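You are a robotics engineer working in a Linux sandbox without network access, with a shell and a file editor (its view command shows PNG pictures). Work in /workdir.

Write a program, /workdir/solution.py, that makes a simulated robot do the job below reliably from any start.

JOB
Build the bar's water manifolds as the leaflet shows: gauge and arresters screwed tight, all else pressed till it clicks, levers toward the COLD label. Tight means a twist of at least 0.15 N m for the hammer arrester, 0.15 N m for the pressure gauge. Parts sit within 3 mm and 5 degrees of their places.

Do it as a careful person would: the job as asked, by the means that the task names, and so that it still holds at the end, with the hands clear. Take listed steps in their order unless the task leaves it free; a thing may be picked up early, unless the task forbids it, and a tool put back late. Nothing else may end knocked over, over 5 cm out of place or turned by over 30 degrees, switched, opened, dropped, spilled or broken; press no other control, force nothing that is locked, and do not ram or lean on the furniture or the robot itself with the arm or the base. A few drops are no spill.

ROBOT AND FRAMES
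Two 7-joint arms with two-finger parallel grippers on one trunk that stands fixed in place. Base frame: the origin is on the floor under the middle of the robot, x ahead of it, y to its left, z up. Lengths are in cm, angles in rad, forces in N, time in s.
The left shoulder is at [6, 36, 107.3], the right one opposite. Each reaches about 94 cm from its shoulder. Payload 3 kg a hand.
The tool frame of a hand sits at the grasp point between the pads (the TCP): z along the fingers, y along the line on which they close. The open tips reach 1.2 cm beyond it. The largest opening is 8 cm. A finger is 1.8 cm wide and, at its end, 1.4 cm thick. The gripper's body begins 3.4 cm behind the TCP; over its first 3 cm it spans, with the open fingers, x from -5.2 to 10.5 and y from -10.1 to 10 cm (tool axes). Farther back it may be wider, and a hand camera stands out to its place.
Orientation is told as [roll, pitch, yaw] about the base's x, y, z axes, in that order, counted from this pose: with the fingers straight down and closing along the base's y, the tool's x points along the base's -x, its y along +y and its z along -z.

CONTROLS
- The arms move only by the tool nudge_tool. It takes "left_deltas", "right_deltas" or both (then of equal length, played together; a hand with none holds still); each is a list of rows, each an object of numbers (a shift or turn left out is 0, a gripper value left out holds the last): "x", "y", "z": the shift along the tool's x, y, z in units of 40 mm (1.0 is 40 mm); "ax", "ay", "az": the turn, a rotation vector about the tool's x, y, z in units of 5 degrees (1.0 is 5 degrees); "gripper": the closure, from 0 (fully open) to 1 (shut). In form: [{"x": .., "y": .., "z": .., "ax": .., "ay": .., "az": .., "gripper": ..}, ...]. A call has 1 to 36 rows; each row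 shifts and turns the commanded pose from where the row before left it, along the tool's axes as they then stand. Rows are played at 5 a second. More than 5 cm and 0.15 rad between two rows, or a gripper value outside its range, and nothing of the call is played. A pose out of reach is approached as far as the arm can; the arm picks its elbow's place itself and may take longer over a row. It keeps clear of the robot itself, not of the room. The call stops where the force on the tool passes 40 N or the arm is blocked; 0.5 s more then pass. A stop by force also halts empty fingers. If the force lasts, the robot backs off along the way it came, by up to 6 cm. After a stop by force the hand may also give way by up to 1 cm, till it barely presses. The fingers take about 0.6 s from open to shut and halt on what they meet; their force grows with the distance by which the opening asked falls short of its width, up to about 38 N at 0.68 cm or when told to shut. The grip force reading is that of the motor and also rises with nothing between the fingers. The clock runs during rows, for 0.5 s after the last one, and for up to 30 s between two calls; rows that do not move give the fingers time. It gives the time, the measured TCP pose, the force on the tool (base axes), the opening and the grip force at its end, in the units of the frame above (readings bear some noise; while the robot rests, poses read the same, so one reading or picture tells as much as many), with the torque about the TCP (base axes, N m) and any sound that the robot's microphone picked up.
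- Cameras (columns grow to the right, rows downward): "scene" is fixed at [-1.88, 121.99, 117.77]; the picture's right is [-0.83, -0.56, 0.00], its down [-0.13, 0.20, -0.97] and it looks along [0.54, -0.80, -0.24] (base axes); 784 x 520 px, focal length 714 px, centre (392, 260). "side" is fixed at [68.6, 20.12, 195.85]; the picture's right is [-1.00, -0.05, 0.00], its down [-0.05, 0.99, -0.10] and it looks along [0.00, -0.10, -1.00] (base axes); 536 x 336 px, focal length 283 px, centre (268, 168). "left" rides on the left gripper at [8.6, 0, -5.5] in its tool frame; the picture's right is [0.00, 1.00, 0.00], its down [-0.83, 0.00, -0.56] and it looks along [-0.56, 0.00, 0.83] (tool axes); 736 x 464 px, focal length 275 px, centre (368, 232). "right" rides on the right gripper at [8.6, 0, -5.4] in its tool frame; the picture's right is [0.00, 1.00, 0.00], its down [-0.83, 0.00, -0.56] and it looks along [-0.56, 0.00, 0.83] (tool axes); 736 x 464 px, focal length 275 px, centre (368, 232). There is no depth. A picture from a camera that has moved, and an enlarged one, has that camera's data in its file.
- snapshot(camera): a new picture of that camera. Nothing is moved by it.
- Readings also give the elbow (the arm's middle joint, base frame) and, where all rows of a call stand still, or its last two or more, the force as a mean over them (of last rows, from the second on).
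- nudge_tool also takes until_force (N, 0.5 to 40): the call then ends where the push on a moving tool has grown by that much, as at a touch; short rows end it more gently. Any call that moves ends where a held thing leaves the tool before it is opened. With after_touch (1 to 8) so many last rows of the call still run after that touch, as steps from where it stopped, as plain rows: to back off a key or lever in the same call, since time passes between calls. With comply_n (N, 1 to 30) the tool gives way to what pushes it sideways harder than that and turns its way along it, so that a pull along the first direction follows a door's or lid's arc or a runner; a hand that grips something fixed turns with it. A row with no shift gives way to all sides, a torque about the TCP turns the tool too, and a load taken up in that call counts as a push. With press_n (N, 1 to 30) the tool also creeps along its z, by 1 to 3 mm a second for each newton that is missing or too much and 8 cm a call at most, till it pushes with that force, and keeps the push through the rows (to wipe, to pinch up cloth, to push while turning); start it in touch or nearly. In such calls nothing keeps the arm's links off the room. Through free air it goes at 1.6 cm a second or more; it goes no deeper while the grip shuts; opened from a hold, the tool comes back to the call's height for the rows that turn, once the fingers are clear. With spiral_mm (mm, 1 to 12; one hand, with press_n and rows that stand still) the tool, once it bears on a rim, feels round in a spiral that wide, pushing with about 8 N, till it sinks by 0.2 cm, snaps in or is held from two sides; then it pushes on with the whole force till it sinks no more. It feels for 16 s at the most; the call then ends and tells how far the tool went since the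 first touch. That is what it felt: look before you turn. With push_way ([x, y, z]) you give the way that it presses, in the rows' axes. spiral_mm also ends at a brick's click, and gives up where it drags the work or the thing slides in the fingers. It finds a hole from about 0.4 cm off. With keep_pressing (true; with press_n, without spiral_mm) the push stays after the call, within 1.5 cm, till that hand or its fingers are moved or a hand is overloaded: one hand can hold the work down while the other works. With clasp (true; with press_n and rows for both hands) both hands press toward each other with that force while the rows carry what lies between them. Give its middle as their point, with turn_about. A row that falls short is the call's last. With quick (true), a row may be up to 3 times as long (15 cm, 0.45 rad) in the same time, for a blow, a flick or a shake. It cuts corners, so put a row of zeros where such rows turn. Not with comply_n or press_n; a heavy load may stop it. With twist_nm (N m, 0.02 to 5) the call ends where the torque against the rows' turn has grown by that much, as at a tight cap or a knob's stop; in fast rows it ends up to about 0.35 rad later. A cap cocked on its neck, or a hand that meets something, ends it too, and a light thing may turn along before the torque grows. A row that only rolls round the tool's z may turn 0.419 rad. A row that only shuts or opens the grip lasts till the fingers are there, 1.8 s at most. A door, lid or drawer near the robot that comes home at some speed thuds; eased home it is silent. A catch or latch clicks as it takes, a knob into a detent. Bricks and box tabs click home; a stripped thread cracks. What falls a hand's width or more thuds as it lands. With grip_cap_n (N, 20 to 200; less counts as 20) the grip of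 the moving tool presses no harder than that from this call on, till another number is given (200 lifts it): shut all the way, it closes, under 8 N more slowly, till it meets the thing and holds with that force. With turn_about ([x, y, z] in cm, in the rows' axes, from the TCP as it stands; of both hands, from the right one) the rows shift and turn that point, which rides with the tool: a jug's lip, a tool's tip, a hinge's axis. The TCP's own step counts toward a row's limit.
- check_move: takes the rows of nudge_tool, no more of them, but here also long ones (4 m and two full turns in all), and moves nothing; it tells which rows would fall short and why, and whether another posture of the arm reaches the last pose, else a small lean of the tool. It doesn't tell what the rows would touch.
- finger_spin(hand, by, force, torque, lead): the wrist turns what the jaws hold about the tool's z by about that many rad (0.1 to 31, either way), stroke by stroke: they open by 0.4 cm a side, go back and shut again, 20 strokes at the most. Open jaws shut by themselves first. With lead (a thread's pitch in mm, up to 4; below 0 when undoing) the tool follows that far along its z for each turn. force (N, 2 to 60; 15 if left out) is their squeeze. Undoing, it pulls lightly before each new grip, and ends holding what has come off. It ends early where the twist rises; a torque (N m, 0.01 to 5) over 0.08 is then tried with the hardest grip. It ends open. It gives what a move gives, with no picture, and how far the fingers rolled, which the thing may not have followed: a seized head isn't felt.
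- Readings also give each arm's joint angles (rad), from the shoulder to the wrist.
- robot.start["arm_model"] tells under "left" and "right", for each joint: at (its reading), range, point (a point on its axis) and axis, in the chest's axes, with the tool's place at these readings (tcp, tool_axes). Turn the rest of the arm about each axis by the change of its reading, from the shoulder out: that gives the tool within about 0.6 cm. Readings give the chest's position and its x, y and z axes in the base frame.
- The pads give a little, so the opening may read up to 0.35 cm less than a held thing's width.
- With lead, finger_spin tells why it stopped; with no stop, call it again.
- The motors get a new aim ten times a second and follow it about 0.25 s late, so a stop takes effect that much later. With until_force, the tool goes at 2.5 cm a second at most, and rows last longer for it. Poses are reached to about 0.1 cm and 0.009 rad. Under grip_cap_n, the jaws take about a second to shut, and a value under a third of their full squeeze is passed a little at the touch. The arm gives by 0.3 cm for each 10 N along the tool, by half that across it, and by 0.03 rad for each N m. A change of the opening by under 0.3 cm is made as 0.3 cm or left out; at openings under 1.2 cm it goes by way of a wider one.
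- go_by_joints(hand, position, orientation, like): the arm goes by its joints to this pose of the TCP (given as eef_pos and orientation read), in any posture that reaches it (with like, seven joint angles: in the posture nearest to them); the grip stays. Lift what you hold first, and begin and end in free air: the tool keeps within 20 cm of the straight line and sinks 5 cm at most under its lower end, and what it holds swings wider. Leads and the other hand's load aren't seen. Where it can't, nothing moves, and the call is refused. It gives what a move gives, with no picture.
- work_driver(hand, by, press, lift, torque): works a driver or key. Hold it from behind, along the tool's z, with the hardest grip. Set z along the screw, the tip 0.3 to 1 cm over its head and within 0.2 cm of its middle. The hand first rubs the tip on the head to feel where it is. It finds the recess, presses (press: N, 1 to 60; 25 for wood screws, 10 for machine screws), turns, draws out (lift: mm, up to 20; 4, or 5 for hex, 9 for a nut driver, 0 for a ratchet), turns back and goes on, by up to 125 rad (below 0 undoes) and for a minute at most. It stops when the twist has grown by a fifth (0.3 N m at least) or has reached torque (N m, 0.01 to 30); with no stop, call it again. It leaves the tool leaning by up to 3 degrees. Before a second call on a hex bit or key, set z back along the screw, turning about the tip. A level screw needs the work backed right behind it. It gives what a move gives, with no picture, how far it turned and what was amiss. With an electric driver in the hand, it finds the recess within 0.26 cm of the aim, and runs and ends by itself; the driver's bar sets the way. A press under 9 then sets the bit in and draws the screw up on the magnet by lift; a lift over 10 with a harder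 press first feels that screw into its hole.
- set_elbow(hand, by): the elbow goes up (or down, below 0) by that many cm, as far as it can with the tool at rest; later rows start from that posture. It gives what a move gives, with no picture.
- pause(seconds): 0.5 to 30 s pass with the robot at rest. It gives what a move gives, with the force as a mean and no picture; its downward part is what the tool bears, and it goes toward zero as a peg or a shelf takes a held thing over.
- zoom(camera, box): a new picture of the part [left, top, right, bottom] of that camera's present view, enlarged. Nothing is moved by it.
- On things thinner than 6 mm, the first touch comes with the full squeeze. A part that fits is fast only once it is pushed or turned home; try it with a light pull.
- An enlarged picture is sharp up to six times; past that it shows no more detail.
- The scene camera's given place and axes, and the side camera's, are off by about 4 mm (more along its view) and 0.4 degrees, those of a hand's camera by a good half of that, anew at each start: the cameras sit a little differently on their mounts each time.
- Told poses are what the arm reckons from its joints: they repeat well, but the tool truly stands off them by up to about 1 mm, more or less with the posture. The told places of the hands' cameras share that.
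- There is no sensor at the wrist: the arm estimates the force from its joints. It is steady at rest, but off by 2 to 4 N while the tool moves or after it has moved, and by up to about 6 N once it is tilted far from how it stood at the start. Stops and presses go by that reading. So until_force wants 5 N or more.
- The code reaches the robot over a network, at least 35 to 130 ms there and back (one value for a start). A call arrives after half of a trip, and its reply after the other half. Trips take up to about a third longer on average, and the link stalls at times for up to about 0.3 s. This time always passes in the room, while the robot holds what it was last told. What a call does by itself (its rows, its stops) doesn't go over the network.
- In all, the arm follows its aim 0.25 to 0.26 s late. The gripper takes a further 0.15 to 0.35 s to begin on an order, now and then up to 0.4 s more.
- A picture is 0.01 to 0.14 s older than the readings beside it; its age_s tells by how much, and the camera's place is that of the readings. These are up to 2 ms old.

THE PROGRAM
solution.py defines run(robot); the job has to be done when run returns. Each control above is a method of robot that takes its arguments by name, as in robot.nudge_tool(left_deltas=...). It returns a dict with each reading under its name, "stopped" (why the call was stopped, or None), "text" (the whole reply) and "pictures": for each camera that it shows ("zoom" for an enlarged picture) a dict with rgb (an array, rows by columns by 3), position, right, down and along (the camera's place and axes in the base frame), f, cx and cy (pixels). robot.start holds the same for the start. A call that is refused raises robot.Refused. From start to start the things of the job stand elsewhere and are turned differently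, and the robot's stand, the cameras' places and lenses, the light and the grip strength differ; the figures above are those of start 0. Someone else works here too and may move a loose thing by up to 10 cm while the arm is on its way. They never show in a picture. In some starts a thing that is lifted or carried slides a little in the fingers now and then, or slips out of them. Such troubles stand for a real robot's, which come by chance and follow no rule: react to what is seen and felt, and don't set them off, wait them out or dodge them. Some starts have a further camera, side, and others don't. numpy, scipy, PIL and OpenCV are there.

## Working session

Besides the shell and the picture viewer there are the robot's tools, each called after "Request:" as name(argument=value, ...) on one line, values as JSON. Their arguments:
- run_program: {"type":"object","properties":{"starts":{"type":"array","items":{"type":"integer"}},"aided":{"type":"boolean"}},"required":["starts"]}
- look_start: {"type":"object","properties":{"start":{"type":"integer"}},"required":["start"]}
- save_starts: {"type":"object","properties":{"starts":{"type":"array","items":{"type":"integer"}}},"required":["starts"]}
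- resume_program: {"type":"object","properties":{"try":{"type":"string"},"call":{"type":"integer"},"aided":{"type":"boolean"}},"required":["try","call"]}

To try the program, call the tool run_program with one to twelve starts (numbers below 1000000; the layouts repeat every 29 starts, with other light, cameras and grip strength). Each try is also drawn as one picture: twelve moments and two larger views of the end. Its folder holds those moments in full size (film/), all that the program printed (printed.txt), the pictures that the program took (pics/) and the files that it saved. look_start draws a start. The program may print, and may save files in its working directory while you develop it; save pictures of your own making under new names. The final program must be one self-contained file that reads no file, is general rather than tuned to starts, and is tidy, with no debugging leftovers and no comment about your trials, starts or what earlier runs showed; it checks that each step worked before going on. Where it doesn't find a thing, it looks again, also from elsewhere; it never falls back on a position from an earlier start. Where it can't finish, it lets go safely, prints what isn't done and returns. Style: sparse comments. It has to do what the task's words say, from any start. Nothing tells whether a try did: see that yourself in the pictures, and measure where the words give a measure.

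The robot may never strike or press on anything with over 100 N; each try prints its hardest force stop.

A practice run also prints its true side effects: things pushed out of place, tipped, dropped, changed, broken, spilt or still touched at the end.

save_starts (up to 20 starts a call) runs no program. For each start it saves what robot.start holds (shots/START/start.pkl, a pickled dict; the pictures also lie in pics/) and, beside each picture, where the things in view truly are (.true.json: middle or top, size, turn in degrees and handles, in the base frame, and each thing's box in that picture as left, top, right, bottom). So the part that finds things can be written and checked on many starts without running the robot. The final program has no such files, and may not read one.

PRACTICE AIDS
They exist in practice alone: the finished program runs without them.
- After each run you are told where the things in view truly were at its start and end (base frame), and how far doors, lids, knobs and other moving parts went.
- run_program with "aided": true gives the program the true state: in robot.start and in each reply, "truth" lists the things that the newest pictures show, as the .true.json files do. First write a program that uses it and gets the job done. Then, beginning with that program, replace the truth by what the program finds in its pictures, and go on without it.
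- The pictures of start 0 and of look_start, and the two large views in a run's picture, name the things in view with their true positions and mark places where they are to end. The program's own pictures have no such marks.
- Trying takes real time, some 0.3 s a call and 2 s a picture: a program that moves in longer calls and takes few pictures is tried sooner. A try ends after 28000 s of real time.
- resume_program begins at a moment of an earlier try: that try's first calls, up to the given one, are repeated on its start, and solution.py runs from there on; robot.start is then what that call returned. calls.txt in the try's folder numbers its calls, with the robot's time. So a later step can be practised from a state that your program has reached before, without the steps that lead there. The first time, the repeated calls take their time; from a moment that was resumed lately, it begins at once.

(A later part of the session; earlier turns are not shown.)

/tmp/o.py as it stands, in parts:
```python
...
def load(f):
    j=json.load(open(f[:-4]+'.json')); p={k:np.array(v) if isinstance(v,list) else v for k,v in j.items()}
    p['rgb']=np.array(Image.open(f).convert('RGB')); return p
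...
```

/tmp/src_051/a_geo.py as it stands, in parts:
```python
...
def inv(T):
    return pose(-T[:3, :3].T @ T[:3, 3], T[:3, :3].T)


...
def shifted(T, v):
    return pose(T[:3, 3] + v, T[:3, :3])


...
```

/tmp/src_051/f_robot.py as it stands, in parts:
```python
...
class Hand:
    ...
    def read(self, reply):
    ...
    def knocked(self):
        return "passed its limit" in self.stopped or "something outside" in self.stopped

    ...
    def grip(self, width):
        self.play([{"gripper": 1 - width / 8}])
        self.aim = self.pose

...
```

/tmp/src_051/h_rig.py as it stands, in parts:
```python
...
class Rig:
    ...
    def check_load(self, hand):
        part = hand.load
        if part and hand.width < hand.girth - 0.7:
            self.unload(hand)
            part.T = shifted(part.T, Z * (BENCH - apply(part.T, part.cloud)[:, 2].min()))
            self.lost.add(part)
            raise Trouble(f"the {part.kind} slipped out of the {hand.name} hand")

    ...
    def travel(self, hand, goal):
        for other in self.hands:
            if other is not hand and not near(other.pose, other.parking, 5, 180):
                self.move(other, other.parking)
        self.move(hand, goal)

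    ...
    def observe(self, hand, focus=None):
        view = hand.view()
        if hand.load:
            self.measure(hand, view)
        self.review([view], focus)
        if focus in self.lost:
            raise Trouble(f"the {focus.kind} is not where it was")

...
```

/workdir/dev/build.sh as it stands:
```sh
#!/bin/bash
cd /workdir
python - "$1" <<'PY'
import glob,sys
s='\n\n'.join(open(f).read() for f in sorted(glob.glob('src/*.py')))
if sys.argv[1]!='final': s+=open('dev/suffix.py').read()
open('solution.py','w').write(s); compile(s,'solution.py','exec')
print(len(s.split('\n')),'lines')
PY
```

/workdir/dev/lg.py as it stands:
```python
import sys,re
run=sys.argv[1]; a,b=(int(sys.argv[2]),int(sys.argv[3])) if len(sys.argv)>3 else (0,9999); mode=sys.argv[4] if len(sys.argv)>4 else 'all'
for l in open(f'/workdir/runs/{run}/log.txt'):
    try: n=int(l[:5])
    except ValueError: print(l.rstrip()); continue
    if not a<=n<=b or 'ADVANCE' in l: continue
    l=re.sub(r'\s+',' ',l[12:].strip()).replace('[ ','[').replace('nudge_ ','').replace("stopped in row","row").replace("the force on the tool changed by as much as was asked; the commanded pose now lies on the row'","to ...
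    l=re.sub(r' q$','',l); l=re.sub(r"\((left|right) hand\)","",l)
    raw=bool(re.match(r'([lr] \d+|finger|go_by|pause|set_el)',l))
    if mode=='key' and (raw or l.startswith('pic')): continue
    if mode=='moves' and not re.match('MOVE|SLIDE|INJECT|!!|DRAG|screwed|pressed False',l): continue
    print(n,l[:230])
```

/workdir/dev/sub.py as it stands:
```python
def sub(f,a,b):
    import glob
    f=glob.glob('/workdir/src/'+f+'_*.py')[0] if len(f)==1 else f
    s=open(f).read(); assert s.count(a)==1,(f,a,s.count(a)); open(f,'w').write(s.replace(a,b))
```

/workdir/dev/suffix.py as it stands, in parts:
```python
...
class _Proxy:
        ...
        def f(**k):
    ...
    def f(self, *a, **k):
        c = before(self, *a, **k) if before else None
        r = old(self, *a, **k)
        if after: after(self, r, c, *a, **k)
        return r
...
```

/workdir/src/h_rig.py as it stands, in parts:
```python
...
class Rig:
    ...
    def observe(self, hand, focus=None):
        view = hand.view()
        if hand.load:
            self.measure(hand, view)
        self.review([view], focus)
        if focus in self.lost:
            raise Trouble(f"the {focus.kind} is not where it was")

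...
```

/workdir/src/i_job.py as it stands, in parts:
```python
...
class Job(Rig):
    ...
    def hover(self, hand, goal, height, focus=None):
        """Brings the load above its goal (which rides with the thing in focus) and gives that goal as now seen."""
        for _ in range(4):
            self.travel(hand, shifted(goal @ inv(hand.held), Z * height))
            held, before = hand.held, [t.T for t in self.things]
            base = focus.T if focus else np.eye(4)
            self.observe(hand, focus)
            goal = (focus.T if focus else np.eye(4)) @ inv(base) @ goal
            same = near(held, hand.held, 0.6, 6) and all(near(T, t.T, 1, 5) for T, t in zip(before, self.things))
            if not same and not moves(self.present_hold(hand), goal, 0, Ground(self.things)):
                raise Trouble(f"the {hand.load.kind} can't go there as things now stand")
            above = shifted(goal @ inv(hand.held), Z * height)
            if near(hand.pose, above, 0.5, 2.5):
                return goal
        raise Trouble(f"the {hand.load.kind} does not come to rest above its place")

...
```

```bash
cd /workdir && ls runs/051_start1004/film | tr '\n' ' '; echo; sed -n 100,260p runs/051_start1004/calls.txt | awk '{printf "%s:%s:%s ",$1,$2,substr($4,1,2)}'; echo; cat dev/pp.py; python dev/lg.py 052_start1004 40 330 moves | cut -c1-150
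```

```text
00_0s.png 01_37s.png 02_81s.png 03_137s.png 04_191s.png 05_271s.png 06_433s.png 07_678s.png 08_1019s.png 09_1257s.png 10_1471s.png 11_1660s.png 
100:185.6:nu 101:187.7:nu 102:189.7:nu 103:191.0:nu 104:191.1:sn 105:192.5:nu 106:194.8:nu 107:196.0:nu 108:196.8:nu 109:197.5:nu 110:199.7:nu 111:201.9:nu 112:203.8:nu 113:204.8:nu 114:204.8:sn 115:206.4:nu 116:209.0:nu 117:210.7:nu 118:212.5:nu 119:214.2:nu 120:215.8:nu 121:217.0:nu 122:219.7:nu 123:221.8:nu 124:223.7:nu 125:225.7:nu 126:226.6:nu 127:226.7:sn 128:228.7:nu 129:231.0:nu 130:232.4:nu 131:233.9:nu 132:235.5:nu 133:236.7:nu 134:236.7:sn 135:242.6:nu 136:244.9:nu 137:246.1:nu 138:246.1:sn 139:249.1:nu 140:250.2:nu 141:250.2:sn 142:253.1:nu 143:253.2:sn 144:254.6:nu 145:256.9:nu 146:258.6:nu 147:259.4:nu 148:260.1:nu 149:267.1:nu 150:267.2:sn 151:268.7:nu 152:271.2:nu 153:339.0:fi 154:388.9:fi 155:390.0:nu 156:391.2:nu 157:393.9:nu 158:395.7:nu 159:397.7:nu 160:397.7:sn 161:399.1:nu 162:401.5:nu 163:402.6:nu 164:403.4:nu 165:404.1:nu 166:406.0:nu 167:407.7:nu 168:409.4:nu 169:410.4:nu 170:410.4:sn 171:411.9:nu 172:413.6:nu 173:414.7:nu 174:415.9:nu 175:418.5:nu 176:420.4:nu 177:422.2:nu 178:423.3:nu 179:423.4:sn 180:424.8:nu 181:427.2:nu 182:428.3:nu 183:429.1:nu 184:429.8:nu 185:433.5:nu 186:434.4:nu 187:434.4:sn 188:436.2:nu 189:438.3:nu 190:502.5:fi 191:550.5:fi 192:551.5:nu 193:552.6:nu 194:556.3:nu 195:557.4:nu 196:557.5:sn 197:558.9:nu 198:561.2:nu 199:562.4:nu 200:563.1:nu 201:563.9:nu 202:566.4:nu 203:568.7:nu 204:568.8:sn 205:570.1:nu 206:570.1:sn 207:571.5:nu 208:571.5:sn 209:573.0:nu 210:577.9:nu 211:579.0:nu 212:580.2:nu 213:587.6:nu 214:587.6:sn 215:591.0:nu 216:591.1:sn 217:594.5:nu 218:594.5:sn 219:598.9:nu 220:601.1:nu 221:603.0:nu 222:605.0:nu 223:605.0:sn 224:606.5:nu 225:608.8:nu 226:610.0:nu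 227:610.7:nu 228:611.5:nu 229:614.6:nu 230:617.6:nu 231:619.5:nu 232:619.6:sn 233:621.0:nu 234:622.8:nu 235:624.0:nu 236:625.1:nu 237:627.8:nu 238:629.9:nu 239:631.8:nu 240:633.8:nu 241:634.9:nu 242:635.0:sn 243:636.4:nu 244:638.8:nu 245:639.9:nu 246:640.7:nu 247:641.4:nu 248:643.4:nu 249:644.5:nu 250:646.7:nu 251:648.6:se 252:650.8:nu 253:652.9:nu 254:653.0:sn 255:656.4:nu 256:656.4:sn 257:659.8:nu 258:659.9:sn 259:663.9:nu 260:665.9:nu 
exec(open('/workdir/dev/data.py').read())
import re
def picat(run,n):
    for l in open(f'/workdir/runs/{run}/log.txt'):
        m=re.match(r'\s*(\d+)\s+\S+\s+pic (\d+)',l)
        if m and int(m[1])>=n: return picfile(run,int(m[2]))
if __name__=='__main__':
    cols,crop=int(sys.argv[1]),sys.argv[2]; ims=[]
    for a in sys.argv[3:]:
        if ':' in a: run,a=a.split(':')
        im=np.array(Image.open(picat(run,int(a))).convert('RGB'))
        if crop=='c': im=cv2.resize(im[90:420,218:518],None,fx=1.3,fy=1.3,interpolation=cv2.INTER_CUBIC)
        elif crop!='f': im=cv2.resize(im,None,fx=float(crop),fy=float(crop),interpolation=cv2.INTER_AREA)
        cv2.putText(im,a,(4,16),0,.55,(255,255,0),1); ims.append(im)
    while len(ims)%cols: ims.append(ims[0]*0)
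    Image.fromarray(np.vstack([np.hstack(ims[i:i+cols]) for i in range(0,len(ims),cols)])).save('/tmp/a.png')
43 MOVE left cold manifold [50.12 -20.57 76.47] -> [65.9 -3.15 75.8 ] lean 0>0 skew 0 cost 0.0
61 MOVE left hot manifold [93.18 25.93 75.8 ] -> [72.8 38.49 75.8 ] lean 24>24 skew 0 cost 10.5
80 MOVE left hot manifold [76.07 36. 75.8 ] -> [72.8 36. 74. ] lean 30>60 skew 0 cost 6.1
98 MOVE left hot manifold [75.98 35.93 76.49] -> [73.79 -2.2 75.8 ] lean 24>24 skew 0 cost 1.1
121 DRAG [-4. -2. 0.]
121 SLIDE left board [69.67 -3.18 76.13] by [-4. -2.] w 1.6 lean 0
134 MOVE right gauge [67.5 -52.82 76.25] -> [60.21 7.26 80.4 ] lean 0>0 skew 0 cost 0.0
149 screwed True height 0.21
151 MOVE right arrester [57.26 -40.81 75.28] -> [66. -48. 74.] lean 42>48 skew 0 cost 2.8
169 MOVE right arrester [65.97 -47.97 78.12] -> [72.01 -15.63 80.4 ] lean 0>0 skew 0 cost 0.0
186 screwed True height 0.19
188 MOVE right hot stub [82.46 -41.72 79.2 ] -> [62. -54. 74.] lean 0>0 skew 0 cost 2.3
202 MOVE right arrester [89.33 -43.77 75.28] -> [56.43 -44.06 75.28] lean 24>24 skew 0 cost 7.5
222 MOVE right arrester [60.03 -41.94 75.28] -> [60. -42. 74.] lean 36>54 skew 0 cost 4.0
238 MOVE right arrester [59.91 -42.02 78.12] -> [63.84 -16.83 80.4 ] lean 0>0 skew 0 cost 0.0
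254 screwed True height 0.08
256 MOVE left cold valve [63.56 24.04 75.18] -> [63.93 28.26 77.05] lean 36>54 skew 0 cost 3.5
275 MOVE left cold valve [63.98 27.84 77.05] -> [61.98 -4.76 83.45] lean 0>0 skew 0 cost 0.9
297 MOVE right hot valve [52.93 32.31 75.18] -> [56.14 29.76 77.05] lean 42>48 skew 0 cost 3.5
312 !! the hot valve slipped out of the right hand
324 MOVE left hot valve [56.55 28.85 77.03] -> [69.82 -3.62 83.45] lean 0>0 skew 0 cost 0.7
```

```bash
cd /workdir && cat > dev/pq.py <<'EOF'
import sys,glob,cv2,numpy as np
from PIL import Image
run,cols,sc=sys.argv[1],int(sys.argv[2]),float(sys.argv[3])
sn=[int(l.split()[0]) for l in open(f'/workdir/runs/{run}/calls.txt') if 'snapshot' in l]
fs=[f for f in sorted(glob.glob(f'/workdir/runs/{run}/pics/*.png'),key=lambda f:int(f.split('/')[-1].split('_')[0])) if '/000_' not in f]
assert len(fs)==len(sn),(len(fs),len(sn))
ims=[]
for a in sys.argv[4:]:
    i=next(i for i,n in enumerate(sn) if n>=int(a))
    im=cv2.resize(np.array(Image.open(fs[i]).convert('RGB')),None,fx=sc,fy=sc,interpolation=cv2.INTER_AREA)
    cv2.putText(im,str(sn[i]),(4,16),0,.55,(255,255,0),1); ims.append(im)
while len(ims)%cols: ims.append(ims[0]*0)
Image.fromarray(np.vstack([np.hstack(ims[i:i+cols]) for i in range(0,len(ims),cols)])).save('/tmp/a.png')
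EOF
python dev/pq.py 051_start1004 2 0.75 138 141 196 204 208 214; python dev/lg.py 052_start1004 188 203 all | cut -c1-160
```

```text
188 r 3 [71.59, -15.78, 91.71] F [1.0, 0.0, -0.6] w 5.44
188 MOVE right hot stub [82.46 -41.72 79.2 ] -> [62. -54. 74.] lean 0>0 skew 0 cost 2.3
189 r 10 [82.36, -41.74, 91.75] F [0.8, -0.2, 0.1] w 7.96 q [-0.01 0.88 -0.1 1.14 0.09 1.13 0.41]
190 r 3 [82.42, -41.72, 87.43] F [0.1, 1.4, 1.0] w 7.96
191 pic 31 right
191 locate hot stub [1.13] [82.37 -41.71 79.2 ] moved [-0.09 0. 0. ] 0.0 TRUE [-0.07 -0.09 -0. ] tilt 0/0
192 r 4 [82.42, -41.81, 86.4] F [0.9, 0.6, 0.1] w 3.33
193 r 9 {uf: 9} [82.39, -41.77, 82.46] F [0.9, 1.0, 0.2] w 3.33 q [-0.02 1.01 -0.09 1.14 0.09 1. 0.41]
194 r 1 [82.39, -41.78, 82.47] F [0.9, 0.9, 0.3] w 1.77
195 r 1 [82.36, -41.78, 83.11] F [0.7, 0.4, -0.7] w 1.77
196 r 1 [82.32, -41.77, 83.87] F [1.0, 0.7, 0.1] w 1.77
197 r 14 [62.05, -54.13, 83.21] F [2.0, 1.3, 0.2] w 1.77 q [-0.17 0.49 -0.14 2.07 0.11 0.59 0.14]
198 pic 32 right
198 in hand 0.46x57 0.59x56 0.29x58 0.34x58 0.33x64 [0.05 0.05 0.01] [0.15 -0.56 -0.08] TRUE [-0.04 -0.07 -0.08] tilt 0/1
199 r 4 {uf: 10} [61.98, -54.05, 82.24] F [2.1, 0.0, 0.7] w 1.77
200 r 7 {uf: 5} [62.02, -54.07, 81.68] F [1.1, 0.0, 1.6] w 1.77 q STOP row 6 : touchs line, as far along as t
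200 lower: height 0.07
201 r 1 [62.02, -54.07, 81.68] F [1.1, -0.1, 1.5] w 3.26
202 r 3 [62.0, -54.13, 86.16] F [1.7, 0.5, -1.2] w 3.26
202 MOVE right arrester [89.33 -43.77 75.28] -> [56.43 -44.06 75.28] lean 24>24 skew 0 cost 7.5
203 r 8 [68.2, -51.65, 87.72] F [0.6, 0.8, -0.7] w 7.99
```

View /tmp/a.png

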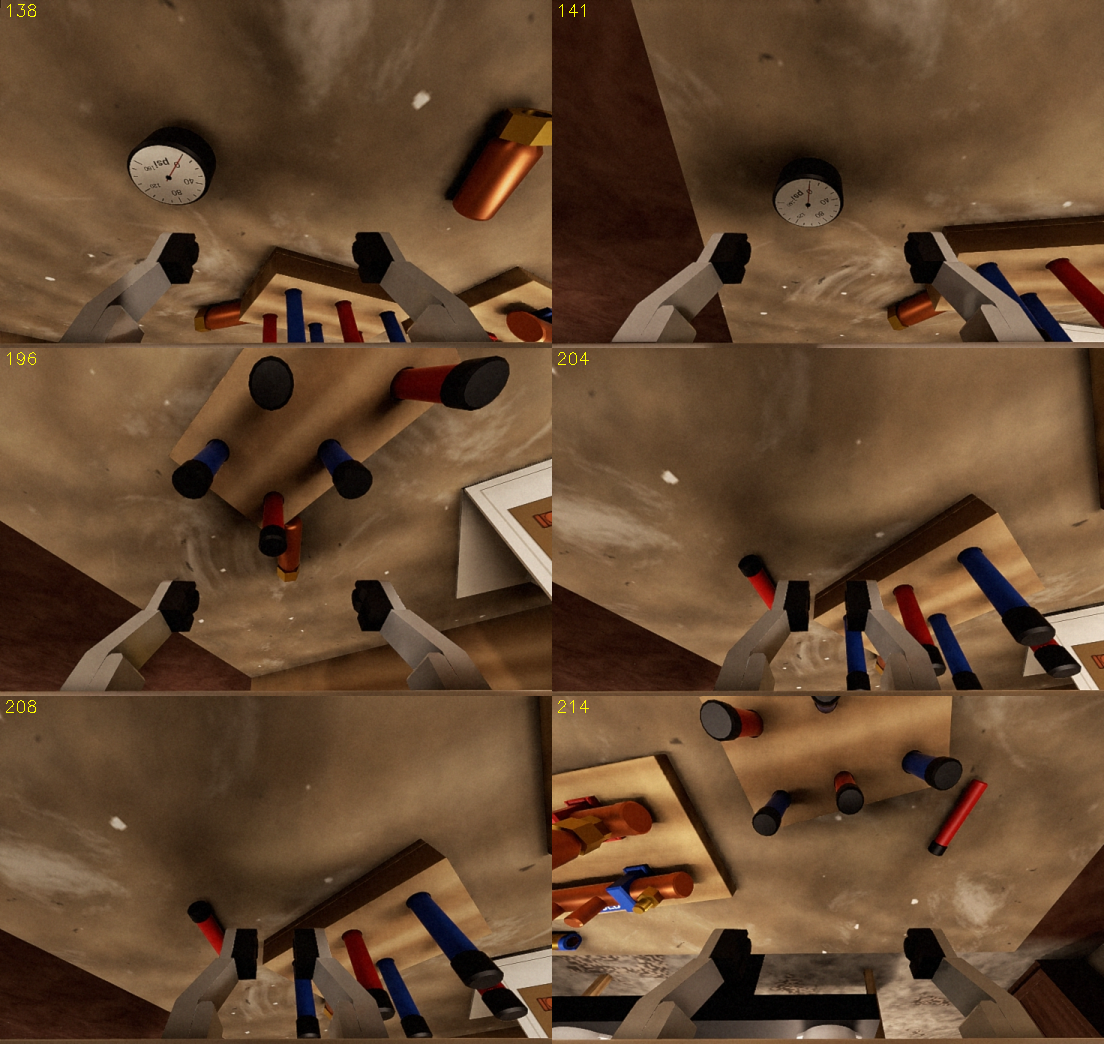

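```bash
cd /workdir && cat > /tmp/e4.py <<'EOF'
exec(open('/workdir/dev/sub.py').read())
sub('i', '''        for _ in range(4):
            self.travel(hand, shifted(goal @ inv(hand.held), Z * height))
''', '''        for extra in [4] * (hand.load.family == "manifold") + [0] * 4:  # A manifold may have swung down.
            self.travel(hand, shifted(goal @ inv(hand.held), Z * (height + extra)))
''')
sub('i', '''                try:
                    if hand.load:
                        part =''', '''                try:
                    if hand.load and hand.knocked():
                        hand.grip(0)
                        self.check_load(hand)
                        self.observe(hand)
                    if hand.load:
                        part =''')
EOF
python /tmp/e4.py; dev/build.sh; awk 'length>120' src/*.py; python dev/lg.py 052_start1007 61 72 all | cut -c1-170
```

```text
2207 lines
61 pic 16 left
61 in hand 0.11x213 0.80x309 [0.6 -0.01 -0.57] [0.46 31.55 -0.13] TRUE [-0.02 -0.02 -0.01] tilt 59/59
62 l 8 [63.52, 66.75, 77.1] F [2.3, -0.6, -4.3] w 1.52
63 l 2 [63.67, 66.88, 77.17] F [1.8, -0.4, -4.5] w 1.52
64 pic 17 left
64 in hand 0.81x312 [-0.02 0.01 -0.01] [0. -0.05 0.12] TRUE [-0.02 -0.08 0.04] tilt 90/90
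65 l 4 {uf: 10} [63.74, 66.79, 76.47] F [1.8, -1.5, -4.3] w 1.52
66 l 7 {uf: 5} [63.76, 66.8, 75.8] F [1.6, -0.9, -1.0] w 1.52 q STOP row 6 : touchs line, as far along as th
66 lower: height 0.09
67 l 1 [63.77, 66.81, 75.81] F [1.6, -0.8, 1.5] w 3.04
68 l 4 [63.74, 66.79, 80.37] F [1.0, 1.3, -1.4] w 3.04
68 MOVE left cold manifold [54.48 7.81 76.47] -> [67.62 9.98 75.8 ] lean 0>0 skew 0 cost 0.0
69 l 19 [54.67, 7.81, 85.06] F [0.9, -1.5, -0.7] w 7.98 q [0.33 0.39 0.19 2.17 -0.14 0.58 0.81]
70 l 2 [54.51, 7.77, 84.36] F [0.6, -0.8, -1.8] w 7.98
71 pic 18 left
71 locate cold manifold [1.06] [54.5 7.87 76.47] moved [0.01 0.06 0. ] 0.0 TRUE [-0.1 0.03 0. ] tilt 0/0
72 l 4 [54.55, 7.88, 83.36] F [1.9, -1.3, 1.3] w 3.04
```

Request:
run_program(starts=[138,139,140,141,142,143,144,145,146,147,148,195], aided=true)

```text
start 138: the program ran to its end; ended at 1390 s after 613 calls; force stops 0; side effects: none; picture: runs/053_start138/film.png
truly, at the start (base frame, cm): manifold board middle [65.9, 3.2, 75.3], turned -91.0 degrees; hot manifold middle [91.0, 42.0, 75.8], turned 130.0 degrees; hot valve middle [54.1, 44.8, 75.1], turned 66.0 degrees; pipe stub middle [75.8, -23.9, 79.0], turned -87.0 degrees; hot valve middle [47.4, 26.2, 75.1], turned -58.0 degrees; pipe stub middle [70.1, -30.2, 79.0], turned -87.0 degrees; hot valve middle [86.6, 25.5, 75.1], turned 28.0 degrees; pipe stub middle [76.4, -35.9, 79.0], turned -87.0 degrees; hammer arrester middle [92.8, -19.6, 75.3], turned 147.0 degrees; cold manifold middle [53.5, 5.0, 77.3], turned -90.0 degrees; cold valve middle [47.4, 11.8, 75.1], turned 1.0 degrees; pipe stub middle [69.8, -24.2, 79.0], turned -87.0 degrees; cold valve middle [56.3, 28.8, 75.1], turned -175.0 degrees; pipe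 stub middle [76.1, -29.9, 79.0], turned -87.0 degrees; cold valve middle [65.6, 42.2, 75.1], turned -36.0 degrees; pipe stub middle [70.4, -36.2, 79.0], turned -87.0 degrees
truly, at the end (base frame, cm): manifold board middle [62.0, 3.2, 75.3], turned -92.0 degrees; hot manifold middle [65.9, -0.2, 79.1], turned -92.0 degrees; hot valve middle [65.4, 3.1, 83.4], turned -91.0 degrees; pipe stub middle [66.2, 8.5, 88.6], turned -92.0 degrees; hot valve middle [65.1, -2.4, 83.4], turned -93.0 degrees; pipe stub middle [66.0, 3.1, 88.6], turned -92.0 degrees; hot valve middle [65.6, 8.6, 83.4], turned -93.0 degrees; pipe stub middle [65.7, -2.4, 88.6], turned -92.0 degrees; hammer arrester middle [57.5, -8.8, 84.5], turned -49.0 degrees; cold manifold middle [58.0, 3.4, 79.1], turned -92.0 degrees; cold valve middle [57.6, 8.9, 83.4], turned -92.0 degrees; pipe stub middle [58.2, 8.8, 88.6], turned -93.0 degrees; cold valve middle [57.1, -2.1, 83.4], turned -94.0 degrees; pipe stub middle [58.0, 3.4, 88.6], turned -92.0 degrees; cold valve middle [57.4, 3.4, 83.4], turned -92.0 degrees; pipe stub middle [57.8, -2.1, 88.6], turned -93.0 degrees
611: Both manifolds are built.
calls 611 clock 1390 real 1205 cpu 48

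start 139: the program ran to its end; ended at 1368 s after 620 calls; force stops 0; side effects: none; picture: runs/053_start139/film.png
truly, at the start (base frame, cm): manifold board middle [67.4, 7.3, 75.3], turned -96.0 degrees; hot manifold middle [76.2, 49.7, 75.8], turned 112.0 degrees; hot valve middle [85.2, 17.3, 75.1], turned -63.0 degrees; pipe stub middle [80.2, -17.5, 79.0], turned -100.0 degrees; hot valve middle [86.9, 42.1, 75.1], turned -46.0 degrees; pipe stub middle [73.3, -22.4, 79.0], turned -100.0 degrees; hot valve middle [63.9, 56.9, 75.1], turned 78.0 degrees; pipe stub middle [78.2, -29.3, 79.0], turned -100.0 degrees; hammer arrester middle [60.8, -31.8, 75.3], turned 1.0 degrees; cold manifold middle [51.6, 12.1, 77.3], turned -97.0 degrees; cold valve middle [54.1, 47.7, 75.1], turned -115.0 degrees; pipe stub middle [74.3, -16.5, 79.0], turned -100.0 degrees; cold valve middle [68.4, 34.5, 75.1], turned 59.0 degrees; pipe stub middle [79.2, -23.4, 79.0], turned -100.0 degrees; cold valve middle [57.6, 38.4, 75.1], turned 76.0 degrees; pipe stub middle [72.3, -28.3, 79.0], turned -100.0 degrees
truly, at the end (base frame, cm): manifold board middle [57.7, 7.1, 75.3], turned -94.0 degrees; hot manifold middle [61.5, 3.6, 79.1], turned -94.0 degrees; hot valve middle [61.4, 12.3, 83.4], turned -93.0 degrees; pipe stub middle [61.7, 6.8, 88.6], turned -93.0 degrees; hot valve middle [60.7, 1.3, 83.4], turned -93.0 degrees; pipe stub middle [62.1, 12.3, 88.6], turned -94.0 degrees; hot valve middle [61.1, 6.9, 83.4], turned -93.0 degrees; pipe stub middle [61.4, 1.3, 88.6], turned -94.0 degrees; hammer arrester middle [52.9, -4.8, 84.5], turned -63.0 degrees; cold manifold middle [53.7, 7.4, 79.1], turned -94.0 degrees; cold valve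 middle [53.5, 12.9, 83.4], turned -93.0 degrees; pipe stub middle [54.1, 12.8, 88.6], turned -94.0 degrees; cold valve middle [53.1, 7.4, 83.4], turned -93.0 degrees; pipe stub middle [53.7, 7.4, 88.6], turned -94.0 degrees; cold valve middle [52.8, 1.9, 83.4], turned -93.0 degrees; pipe stub middle [53.4, 1.9, 88.6], turned -94.0 degrees
188: the gauge has been moved
618: Both manifolds are built.
calls 618 clock 1367 real 1193 cpu 46

start 140: the program ran to its end; ended at 1533 s after 726 calls; force stops 0; side effects: none; picture: runs/053_start140/film.png
truly, at the start (base frame, cm): manifold board middle [67.6, -2.5, 75.3], turned -85.0 degrees; hot manifold middle [85.1, 40.5, 75.8], turned -98.0 degrees; hot valve middle [54.3, 45.9, 75.1], turned 107.0 degrees; pipe stub middle [78.3, -26.9, 79.0], turned -71.0 degrees; hot valve middle [53.0, 25.4, 75.1], turned -109.0 degrees; pipe stub middle [74.5, -34.5, 79.0], turned -71.0 degrees; hot valve middle [71.6, 43.8, 75.1], turned -65.0 degrees; pipe stub middle [82.1, -38.3, 79.0], turned -71.0 degrees; hammer arrester middle [51.1, -33.6, 75.3], turned 3.0 degrees; cold manifold middle [52.6, -0.3, 77.3], turned -86.0 degrees; cold valve middle [62.0, 32.9, 75.1], turned -56.0 degrees; pipe stub middle [72.6, -28.8, 79.0], turned -71.0 degrees; cold valve middle [48.8, 19.7, 75.1], turned 57.0 degrees; pipe stub middle [80.2, -32.6, 79.0], turned -71.0 degrees; cold valve middle [77.0, 24.0, 75.1], turned -87.0 degrees; pipe stub middle [76.4, -40.2, 79.0], turned -71.0 degrees
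truly, at the end (base frame, cm): manifold board middle [67.6, -2.6, 75.3], turned -85.0 degrees; hot manifold middle [71.9, -5.5, 79.1], turned -85.0 degrees; hot valve middle [71.0, -2.4, 83.4], turned -85.0 degrees; pipe stub middle [71.1, 3.2, 88.6], turned -70.0 degrees; hot valve middle [71.4, -7.8, 83.4], turned -86.0 degrees; pipe stub middle [71.6, -2.3, 88.6], turned -70.0 degrees; hot valve middle [70.5, 3.1, 83.4], turned -85.0 degrees; pipe stub middle [72.1, -7.8, 88.6], turned -70.0 degrees; hammer arrester middle [72.6, -14.5, 84.5], turned -65.0 degrees; cold manifold middle [63.6, -2.9, 79.1], turned -85.0 degrees; cold valve middle [63.0, -3.0, 83.4], turned -85.0 degrees; pipe stub middle [63.2, 2.5, 88.6], turned -71.0 degrees; cold valve middle [62.6, 2.5, 83.4], turned -86.0 degrees; pipe stub middle [63.6, -3.0, 88.6], turned -70.0 degrees; cold valve middle [63.5, -8.5, 83.4], turned -85.0 degrees; pipe stub middle [64.1, -8.4, 88.6], turned -55.0 degrees
71: the hot manifold has been moved
101: the left hand did not get there
121: the left hand did not get there
141: the left hand did not get there
161: the left hand did not get there
712: Both manifolds are built.
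calls 712 clock 1533 real 1304 cpu 56

start 141: the program ran to its end; ended at 1554 s after 724 calls; force stops 0; side effects: none; picture: runs/053_start141/film.png
truly, at the start (base frame, cm): manifold board middle [66.2, 12.4, 75.3], turned -90.0 degrees; hot manifold middle [79.0, 43.8, 75.8], turned -152.0 degrees; hot valve middle [86.2, 14.6, 75.1], turned -138.0 degrees; pipe stub middle [75.1, -12.2, 79.0], turned -80.0 degrees; hot valve middle [47.8, 18.3, 75.1], turned -15.0 degrees; pipe stub middle [70.3, -19.1, 79.0], turned -80.0 degrees; hot valve middle [55.5, 36.4, 75.1], turned 148.0 degrees; pipe stub middle [77.2, -24.0, 79.0], turned -80.0 degrees; hammer arrester middle [68.5, -39.4, 75.3], turned -20.0 degrees; cold manifold middle [53.9, 10.9, 77.3], turned -91.0 degrees; cold valve middle [85.4, 27.0, 75.1], turned -53.0 degrees; pipe stub middle [69.2, -13.2, 79.0], turned -80.0 degrees; cold valve middle [56.6, 43.1, 75.1], turned -36.0 degrees; pipe stub middle [76.2, -18.1, 79.0], turned -80.0 degrees; cold valve middle [59.6, 59.0, 75.1], turned -40.0 degrees; pipe stub middle [71.3, -25.0, 79.0], turned -80.0 degrees
truly, at the end (base frame, cm): manifold board middle [54.3, 12.2, 75.3], turned -94.0 degrees; hot manifold middle [58.1, 8.7, 79.1], turned -94.0 degrees; hot valve middle [58.1, 17.4, 83.4], turned -95.0 degrees; pipe stub middle [58.7, 17.4, 88.6], turned -80.0 degrees; hot valve middle [57.3, 6.5, 83.4], turned -94.0 degrees; pipe stub middle [58.3, 11.9, 88.6], turned -79.0 degrees; hot valve middle [57.7, 12.0, 83.4], turned -94.0 degrees; pipe stub middle [57.9, 6.4, 88.6], turned -79.0 degrees; hammer arrester middle [49.4, 0.4, 84.5], turned -61.0 degrees; cold manifold middle [50.3, 12.5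, 79.1], turned -94.0 degrees; cold valve middle [49.3, 7.1, 83.4], turned -94.0 degrees; pipe stub middle [50.8, 18.0, 88.6], turned -79.0 degrees; cold valve middle [49.7, 12.6, 83.4], turned -94.0 degrees; pipe stub middle [50.3, 12.5, 88.6], turned -80.0 degrees; cold valve middle [50.1, 18.1, 83.4], turned -94.0 degrees; pipe stub middle [49.9, 7.0, 88.6], turned -80.0 degrees
101: the hot manifold slipped out of the left hand
314: the cold valve slipped out of the left hand
407: the cold valve has to go the other way round
457: the cold valve has been moved
722: Both manifolds are built.
calls 722 clock 1554 real 1340 cpu 60

start 142: the program ran to its end; ended at 1427 s after 657 calls; force stops 0; side effects: none; picture: runs/053_start142/film.png
truly, at the start (base frame, cm): manifold board middle [74.8, 14.8, 75.3], turned -96.0 degrees; hot manifold middle [89.5, 44.3, 75.8], turned -6.0 degrees; hot valve middle [76.1, 56.8, 75.1], turned 6.0 degrees; pipe stub middle [74.0, -9.8, 79.0], turned -79.0 degrees; hot valve middle [59.5, 47.6, 75.1], turned -64.0 degrees; pipe stub middle [69.2, -16.8, 79.0], turned -79.0 degrees; hot valve middle [65.2, 62.2, 75.1], turned -108.0 degrees; pipe stub middle [76.3, -21.6, 79.0], turned -79.0 degrees; hammer arrester middle [57.1, -21.1, 75.3], turned -156.0 degrees; cold manifold middle [54.4, 25.2, 77.3], turned 74.0 degrees; cold valve middle [66.4, 55.2, 75.1], turned -93.0 degrees; pipe stub middle [68.1, -10.9, 79.0], turned -79.0 degrees; cold valve middle [57.8, 57.1, 75.1], turned 3.0 degrees; pipe stub middle [75.1, -15.7, 79.0], turned -79.0 degrees; cold valve middle [67.1, 38.1, 75.1], turned -76.0 degrees; pipe stub middle [70.4, -22.7, 79.0], turned -79.0 degrees
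truly, at the end (base frame, cm): manifold board middle [53.9, 13.4, 75.3], turned -83.0 degrees; hot manifold middle [58.2, 10.7, 79.1], turned -83.0 degrees; hot valve middle [57.2, 13.8, 83.4], turned -82.0 degrees; pipe stub middle [57.1, 19.4, 88.6], turned -82.0 degrees; hot valve middle [57.9, 8.4, 83.4], turned -84.0 degrees; pipe stub middle [57.8, 13.9, 88.6], turned -83.0 degrees; hot valve middle [56.5, 19.3, 83.4], turned -83.0 degrees; pipe stub middle [58.5, 8.5, 88.6], turned -82.0 degrees; hammer arrester middle [59.4, 1.8, 84.5], turned 53.0 degrees; cold manifold middle [49.9, 12.9, 79.1], turned -83.0 degrees; cold valve middle [48.6, 18.2, 83.4], turned -82.0 degrees; pipe stub middle [49.2, 18.3, 88.6], turned -82.0 degrees; cold valve middle [50.0, 7.3, 83.4], turned -83.0 degrees; pipe stub middle [49.9, 12.9, 88.6], turned -82.0 degrees; cold valve middle [49.3, 12.8, 83.4], turned -82.0 degrees; pipe stub middle [50.5, 7.4, 88.6], turned -83.0 degrees
69: the cold manifold has to go the other way round
655: Both manifolds are built.
calls 655 clock 1427 real 1228 cpu 47

start 143: the program ran to its end; ended at 1595 s after 772 calls; force stops 1, the hardest at 40 N; side effects: none; picture: runs/053_start143/film.png
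truly, at the start (base frame, cm): manifold board middle [70.0, -5.0, 75.3], turned -90.0 degrees; hot manifold middle [85.4, 28.3, 75.8], turned -15.0 degrees; hot valve middle [48.6, 8.0, 75.1], turned 80.0 degrees; pipe stub middle [77.2, -34.9, 79.0], turned -85.0 degrees; hot valve middle [55.4, 29.3, 75.1], turned 168.0 degrees; pipe stub middle [71.8, -41.4, 79.0], turned -85.0 degrees; hot valve middle [69.8, 27.5, 75.1], turned -6.0 degrees; pipe stub middle [78.3, -46.8, 79.0], turned -85.0 degrees; hammer arrester middle [54.4, -17.8, 75.3], turned 169.0 degrees; cold manifold middle [56.1, 3.4, 77.3], turned 92.0 degrees; cold valve middle [84.0, 5.2, 75.1], turned -89.0 degrees; pipe stub middle [71.2, -35.4, 79.0], turned -85.0 degrees; cold valve middle [71.6, 40.4, 75.1], turned -18.0 degrees; pipe stub middle [77.8, -40.8, 79.0], turned -85.0 degrees; cold valve middle [65.1, 18.6, 75.1], turned 5.0 degrees; pipe stub middle [72.3, -47.3, 79.0], turned -85.0 degrees
truly, at the end (base frame, cm): manifold board middle [69.9, -5.2, 75.3], turned -90.0 degrees; hot manifold middle [73.9, -8.4, 79.1], turned -90.0 degrees; hot valve middle [73.3, -5.2, 83.4], turned -90.0 degrees; pipe stub middle [73.9, 0.3, 88.6], turned -91.0 degrees; hot valve middle [73.3, 0.3, 83.4], turned -90.0 degrees; pipe stub middle [73.9, -5.2, 88.6], turned -90.0 degrees; hot valve middle [73.3, -10.7, 83.4], turned -89.0 degrees; pipe stub middle [73.9, -10.7, 88.6], turned -90.0 degrees; hammer arrester middle [65.9, -17.4, 84.5], turned -97.0 degrees; cold manifold middle [65.9, -5.2, 79.1], turned -90.0 degrees; cold valve middle [65.3, -5.2, 83.4], turned -91.0 degrees; pipe stub middle [65.9, 0.3, 88.6], turned -91.0 degrees; cold valve middle [65.3, 0.4, 83.4],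 turned -91.0 degrees; pipe stub middle [65.9, -5.2, 88.6], turned -75.0 degrees; cold valve middle [65.3, -10.7, 83.4], turned -88.0 degrees; pipe stub middle [65.9, -10.7, 88.6], turned -90.0 degrees
64: the cold manifold has been moved
88: the cold manifold has to go the other way round
193: the arrester slipped out of the right hand
216: the arrester slipped out of the left hand
425: the hot valve slipped out of the right hand
550: the hot valve slipped out of the left hand
770: Both manifolds are built.
calls 770 clock 1594 real 1329 cpu 72

start 144: the program ran to its end; ended at 1313 s after 597 calls; force stops 0; side effects: none; picture: runs/053_start144/film.png
truly, at the start (base frame, cm): manifold board middle [75.9, 2.8, 75.3], turned -87.0 degrees; hot manifold middle [68.5, 47.5, 75.8], turned 115.0 degrees; hot valve middle [52.4, 29.5, 75.1], turned 20.0 degrees; pipe stub middle [77.1, -21.9, 79.0], turned -90.0 degrees; hot valve middle [61.7, 29.1, 75.1], turned -107.0 degrees; pipe stub middle [71.1, -27.9, 79.0], turned -90.0 degrees; hot valve middle [76.5, 29.5, 75.1], turned 79.0 degrees; pipe stub middle [77.1, -33.9, 79.0], turned -90.0 degrees; hammer arrester middle [68.7, -43.2, 75.3], turned 147.0 degrees; cold manifold middle [50.9, 1.6, 77.3], turned -91.0 degrees; cold valve middle [59.3, 19.0, 75.1], turned -143.0 degrees; pipe stub middle [71.1, -21.9, 79.0], turned -90.0 degrees; cold valve middle [61.5, 10.5, 75.1], turned -63.0 degrees; pipe stub middle [77.1, -27.9, 79.0], turned -90.0 degrees; cold valve middle [54.8, 53.5, 75.1], turned -69.0 degrees; pipe stub middle [71.1, -33.9, 79.0], turned -90.0 degrees
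truly, at the end (base frame, cm): manifold board middle [60.6, 4.7, 75.3], turned -94.0 degrees; hot manifold middle [64.3, 1.2, 79.1], turned -94.0 degrees; hot valve middle [63.5, -1.0, 83.4], turned -94.0 degrees; pipe stub middle [64.9, 9.9, 88.6], turned -94.0 degrees; hot valve middle [63.9, 4.4, 83.4], turned -93.0 degrees; pipe stub middle [64.5, 4.4, 88.6], turned -94.0 degrees; hot valve middle [64.3, 9.9, 83.4], turned -95.0 degrees; pipe stub middle [64.2, -1.1, 88.6], turned -64.0 degrees; hammer arrester middle [63.7, -7.8, 84.5], turned -35.0 degrees; cold manifold middle [56.6, 5.0, 79.1], turned -94.0 degrees; cold valve middle [56.0, 5.0, 83.4], turned -95.0 degrees; pipe stub middle [57.0, 10.5, 88.6], turned -94.0 degrees; cold valve middle [55.6, -0.5, 83.4], turned -95.0 degrees; pipe stub middle [56.6, 5.0, 88.6], turned -94.0 degrees; cold valve middle [56.3, 10.5, 83.4], turned -93.0 degrees; pipe stub middle [56.2, -0.5, 88.6], turned -94.0 degrees
595: Both manifolds are built.
calls 595 clock 1313 real 1141 cpu 48

start 145: the program ran to its end; ended at 1412 s after 646 calls; force stops 0; side effects: none; picture: runs/053_start145/film.png
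truly, at the start (base frame, cm): manifold board middle [78.4, 3.1, 75.3], turned -87.0 degrees; hot manifold middle [94.2, 37.9, 75.8], turned -3.0 degrees; hot valve middle [60.2, 33.0, 75.1], turned -156.0 degrees; pipe stub middle [80.7, -24.0, 79.0], turned -115.0 degrees; hot valve middle [71.8, 28.6, 75.1], turned 70.0 degrees; pipe stub middle [72.7, -26.8, 79.0], turned -115.0 degrees; hot valve middle [80.0, 29.0, 75.1], turned -178.0 degrees; pipe stub middle [75.6, -34.8, 79.0], turned -115.0 degrees; hammer arrester middle [62.7, -17.4, 75.3], turned -77.0 degrees; cold manifold middle [61.9, 9.1, 77.3], turned 97.0 degrees; cold valve middle [79.7, 60.0, 75.1], turned -48.0 degrees; pipe stub middle [75.3, -21.4, 79.0], turned -115.0 degrees; cold valve middle [65.3, 43.4, 75.1], turned -98.0 degrees; pipe stub middle [78.1, -29.4, 79.0], turned -115.0 degrees; cold valve middle [90.1, 50.1, 75.1], turned 59.0 degrees; pipe stub middle [70.1, -32.2, 79.0], turned -115.0 degrees
truly, at the end (base frame, cm): manifold board middle [64.8, 5.0, 75.3], turned -88.0 degrees; hot manifold middle [69.0, 1.9, 79.1], turned -88.0 degrees; hot valve middle [68.2, 5.2, 83.4], turned -88.0 degrees; pipe stub middle [68.7, 10.7, 88.6], turned -118.0 degrees; hot valve middle [68.4, -0.3, 83.4], turned -89.0 degrees; pipe stub middle [68.8, 5.2, 88.6], turned -118.0 degrees; hot valve middle [68.0, 10.6, 83.4], turned -88.0 degrees; pipe stub middle [69.1, -0.3, 88.6], turned -103.0 degrees; hammer arrester middle [61.3, -7.3, 84.5], turned -87.0 degrees; cold manifold middle [60.8, 4.9, 79.1], turned -88.0 degrees; cold valve middle [60.2, 4.9, 83.4], turned -87.0 degrees; pipe stub middle [60.6, 10.4, 88.6], turned -119.0 degrees; cold valve middle [60.4, -0.6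, 83.4], turned -86.0 degrees; pipe stub middle [60.8, 4.9, 88.6], turned -118.0 degrees; cold valve middle [60.0, 10.4, 83.4], turned -88.0 degrees; pipe stub middle [61.1, -0.6, 88.6], turned -118.0 degrees
70: the cold manifold has to go the other way round
255: the arrester has been moved
644: Both manifolds are built.
calls 644 clock 1412 real 1231 cpu 49

start 146: the program ran to its end; ended at 1290 s after 569 calls; force stops 0; side effects: none; picture: runs/053_start146/film.png
truly, at the start (base frame, cm): manifold board middle [68.2, 12.7, 75.3], turned -92.0 degrees; hot manifold middle [82.4, 44.5, 75.8], turned -3.0 degrees; hot valve middle [66.0, 46.0, 75.1], turned -22.0 degrees; pipe stub middle [84.6, -13.8, 79.0], turned -98.0 degrees; hot valve middle [47.2, 12.9, 75.1], turned 110.0 degrees; pipe stub middle [77.9, -18.9, 79.0], turned -98.0 degrees; hot valve middle [74.4, 58.0, 75.1], turned -9.0 degrees; pipe stub middle [83.0, -25.7, 79.0], turned -98.0 degrees; hammer arrester middle [68.8, -12.8, 75.3], turned 135.0 degrees; cold manifold middle [54.7, 13.6, 77.3], turned -91.0 degrees; cold valve middle [54.8, 35.7, 75.1], turned -19.0 degrees; pipe stub middle [78.7, -13.0, 79.0], turned -98.0 degrees; cold valve middle [83.0, 30.2, 75.1], turned -50.0 degrees; pipe stub middle [83.8, -19.7, 79.0], turned -98.0 degrees; cold valve middle [61.7, 56.6, 75.1], turned 0.0 degrees; pipe stub middle [77.1, -24.9, 79.0], turned -98.0 degrees
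truly, at the end (base frame, cm): manifold board middle [54.6, 12.7, 75.3], turned -90.0 degrees; hot manifold middle [58.6, 9.4, 79.1], turned -90.0 degrees; hot valve middle [58.0, 18.2, 83.4], turned -89.0 degrees; pipe stub middle [58.7, 7.3, 88.6], turned -90.0 degrees; hot valve middle [58.0, 7.2, 83.4], turned -91.0 degrees; pipe stub middle [58.6, 18.2, 88.6], turned -90.0 degrees; hot valve middle [58.0, 12.7, 83.4], turned -91.0 degrees; pipe stub middle [58.7, 12.7, 88.6], turned -90.0 degrees; hammer arrester middle [58.7, 0.5, 84.5], turned -41.0 degrees; cold manifold middle [50.6, 12.7, 79.1], turned -90.0 degrees; cold valve middle [50.0, 12.7, 83.4], turned -88.0 degrees; pipe stub middle [50.6, 18.2, 88.6], turned -105.0 degrees; cold valve middle [50.0, 18.2, 83.4], turned -90.0 degrees; pipe stub middle [50.7, 7.2, 88.6], turned -90.0 degrees; cold valve middle [50.0, 7.2, 83.4], turned -89.0 degrees; pipe stub middle [50.6, 12.7, 88.6], turned -105.0 degrees
567: Both manifolds are built.
calls 567 clock 1290 real 1131 cpu 44

start 147: the program ran to its end; ended at 1412 s after 667 calls; force stops 0; side effects: none; picture: runs/053_start147/film.png
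truly, at the start (base frame, cm): manifold board middle [67.7, -6.0, 75.3], turned -85.0 degrees; hot manifold middle [78.3, 35.0, 75.8], turned -129.0 degrees; hot valve middle [62.0, 19.1, 75.1], turned 62.0 degrees; pipe stub middle [72.1, -34.1, 79.0], turned -85.0 degrees; hot valve middle [84.3, 1.3, 75.1], turned -130.0 degrees; pipe stub middle [66.7, -40.7, 79.0], turned -85.0 degrees; hot valve middle [48.0, 19.7, 75.1], turned -168.0 degrees; pipe stub middle [73.2, -46.1, 79.0], turned -85.0 degrees; hammer arrester middle [50.1, -25.7, 75.3], turned -29.0 degrees; cold manifold middle [49.4, -5.4, 77.3], turned -92.0 degrees; cold valve middle [72.7, 19.8, 75.1], turned -90.0 degrees; pipe stub middle [66.1, -34.7, 79.0], turned -85.0 degrees; cold valve middle [52.9, 29.5, 75.1], turned -32.0 degrees; pipe stub middle [72.7, -40.1, 79.0], turned -85.0 degrees; cold valve middle [56.7, 37.6, 75.1], turned -76.0 degrees; pipe stub middle [67.2, -46.6, 79.0], turned -85.0 degrees
truly, at the end (base frame, cm): manifold board middle [67.7, -6.1, 75.3], turned -86.0 degrees; hot manifold middle [71.9, -9.1, 79.1], turned -86.0 degrees; hot valve middle [71.1, -5.9, 83.4], turned -86.0 degrees; pipe stub middle [71.3, -0.3, 88.6], turned -86.0 degrees; hot valve middle [70.7, -0.4, 83.4], turned -84.0 degrees; pipe stub middle [71.7, -5.8, 88.6], turned -86.0 degrees; hot valve middle [71.5, -11.4, 83.4], turned -85.0 degrees; pipe stub middle [72.1, -11.3, 88.6], turned -87.0 degrees; hammer arrester middle [72.5, -18.0, 84.5], turned -40.0 degrees; cold manifold middle [63.7, -6.4, 79.1], turned -86.0 degrees; cold valve middle [62.7, -0.9, 83.4], turned -86.0 degrees; pipe stub middle [63.3, -0.9, 88.6], turned -86.0 degrees; cold valve middle [63.5,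 -11.9, 83.4], turned -85.0 degrees; pipe stub middle [63.7, -6.4, 88.6], turned -86.0 degrees; cold valve middle [63.1, -6.4, 83.4], turned -87.0 degrees; pipe stub middle [64.1, -11.8, 88.6], turned -86.0 degrees
109: the left hand did not get there
129: the left hand did not get there
149: the left hand did not get there
169: the left hand did not get there
653: Both manifolds are built.
calls 653 clock 1412 real 1225 cpu 51

start 148: the program ran to its end; ended at 1413 s after 617 calls; force stops 0; side effects: none; picture: runs/053_start148/film.png
truly, at the start (base frame, cm): manifold board middle [70.5, -5.7, 75.3], turned -88.0 degrees; hot manifold middle [86.0, 33.5, 75.8], turned -54.0 degrees; hot valve middle [85.8, -7.2, 75.1], turned 20.0 degrees; pipe stub middle [82.5, -33.4, 79.0], turned -70.0 degrees; hot valve middle [49.5, -6.6, 75.1], turned -41.0 degrees; pipe stub middle [78.9, -41.0, 79.0], turned -70.0 degrees; hot valve middle [61.4, 26.3, 75.1], turned 27.0 degrees; pipe stub middle [86.5, -44.7, 79.0], turned -70.0 degrees; hammer arrester middle [64.4, -34.3, 75.3], turned -49.0 degrees; cold manifold middle [56.3, -6.5, 77.3], turned -89.0 degrees; cold valve middle [50.9, 24.7, 75.1], turned 160.0 degrees; pipe stub middle [76.8, -35.4, 79.0], turned -70.0 degrees; cold valve middle [60.5, 17.5, 75.1], turned 81.0 degrees; pipe stub middle [84.5, -39.0, 79.0], turned -70.0 degrees; cold valve middle [53.6, 37.8, 75.1], turned 78.0 degrees; pipe stub middle [80.9, -46.7, 79.0], turned -70.0 degrees
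truly, at the end (base frame, cm): manifold board middle [70.4, -5.7, 75.3], turned -89.0 degrees; hot manifold middle [74.5, -8.8, 79.1], turned -89.0 degrees; hot valve middle [73.7, -0.1, 83.4], turned -90.0 degrees; pipe stub middle [74.3, -0.1, 88.6], turned -74.0 degrees; hot valve middle [73.8, -5.6, 83.4], turned -87.0 degrees; pipe stub middle [74.4, -5.6, 88.6], turned -74.0 degrees; hot valve middle [73.9, -11.1, 83.4], turned -90.0 degrees; pipe stub middle [74.6, -11.1, 88.6], turned -74.0 degrees; hammer arrester middle [66.7, -17.9, 84.5], turned -88.0 degrees; cold manifold middle [66.4, -5.8, 79.1], turned -89.0 degrees; cold valve middle [65.9, -11.3, 83.4], turned -88.0 degrees; pipe stub middle [66.3, -0.3, 88.6], turned -73.0 degrees; cold valve middle [65.7, -0.3, 83.4], turned -89.0 degrees; pipe stub middle [66.6, -11.2, 88.6], turned -74.0 degrees; cold valve middle [65.8, -5.8, 83.4], turned -89.0 degrees; pipe stub middle [66.4, -5.8, 88.6], turned -74.0 degrees
124: the hot manifold slipped out of the right hand
615: Both manifolds are built.
calls 615 clock 1413 real 1231 cpu 50

start 195: the program ran to its end; ended at 1851 s after 896 calls; force stops 0; side effects: none; picture: runs/053_start195/film.png
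truly, at the start (base frame, cm): manifold board middle [71.6, 10.1, 75.3], turned -89.0 degrees; hot manifold middle [85.8, 13.4, 75.8], turned 91.0 degrees; hot valve middle [57.8, 32.4, 75.1], turned -99.0 degrees; pipe stub middle [80.5, -18.2, 79.0], turned -88.0 degrees; hot valve middle [63.1, 40.5, 75.2], turned -160.0 degrees; pipe stub middle [74.7, -24.4, 79.0], turned -88.0 degrees; hot valve middle [68.9, 53.9, 75.1], turned 171.0 degrees; pipe stub middle [80.9, -30.2, 79.0], turned -88.0 degrees; hammer arrester middle [62.7, -11.9, 75.3], turned 10.0 degrees; cold manifold middle [54.4, 7.9, 77.3], turned 101.0 degrees; cold valve middle [87.2, 44.7, 75.1], turned 79.0 degrees; pipe stub middle [74.5, -18.4, 79.0], turned -88.0 degrees; cold valve middle [68.6, 39.4, 75.2], turned -28.0 degrees; pipe stub middle [80.7, -24.2, 79.0], turned -88.0 degrees; cold valve middle [60.4, 50.4, 75.1], turned -54.0 degrees; pipe stub middle [74.9, -30.4, 79.0], turned -88.0 degrees
truly, at the end (base frame, cm): manifold board middle [57.7, 8.3, 75.3], turned -86.0 degrees; hot manifold middle [62.0, 5.3, 79.1], turned -86.0 degrees; hot valve middle [61.5, 3.0, 83.4], turned -85.0 degrees; pipe stub middle [61.3, 14.1, 88.6], turned -85.0 degrees; hot valve middle [61.1, 8.5, 83.4], turned -85.0 degrees; pipe stub middle [62.2, 3.1, 88.6], turned 95.0 degrees; hot valve middle [60.7, 14.0, 83.4], turned -85.0 degrees; pipe stub middle [61.7, 8.6, 88.6], turned -85.0 degrees; hammer arrester middle [62.7, -3.6, 84.5], turned -86.0 degrees; cold manifold middle [53.8, 8.0, 79.1], turned -86.0 degrees; cold valve middle [53.1, 7.9, 83.4], turned -85.0 degrees; pipe stub middle [53.3, 13.4, 88.6], turned -85.0 degrees; cold valve middle [52.7, 13.4, 83.4], turned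 -84.0 degrees; pipe stub middle [53.8, 8.0, 88.6], turned -86.0 degrees; cold valve middle [53.6, 2.4, 83.4], turned -84.0 degrees; pipe stub middle [54.2, 2.5, 88.6], turned -86.0 degrees
60: the hot manifold does not sit in the left hand as it should
62: the hot manifold does not sit in the left hand as it should
64: the hot manifold does not sit in the left hand as it should
66: the hot manifold does not sit in the left hand as it should
101: the cold manifold has to go the other way round
279: the arrester slipped out of the right hand
394: the hot valve slipped out of the left hand
462: the cold valve slipped out of the left hand
743: the hot stub slipped out of the right hand
894: Both manifolds are built.
calls 894 clock 1850 real 1536 cpu 96
```

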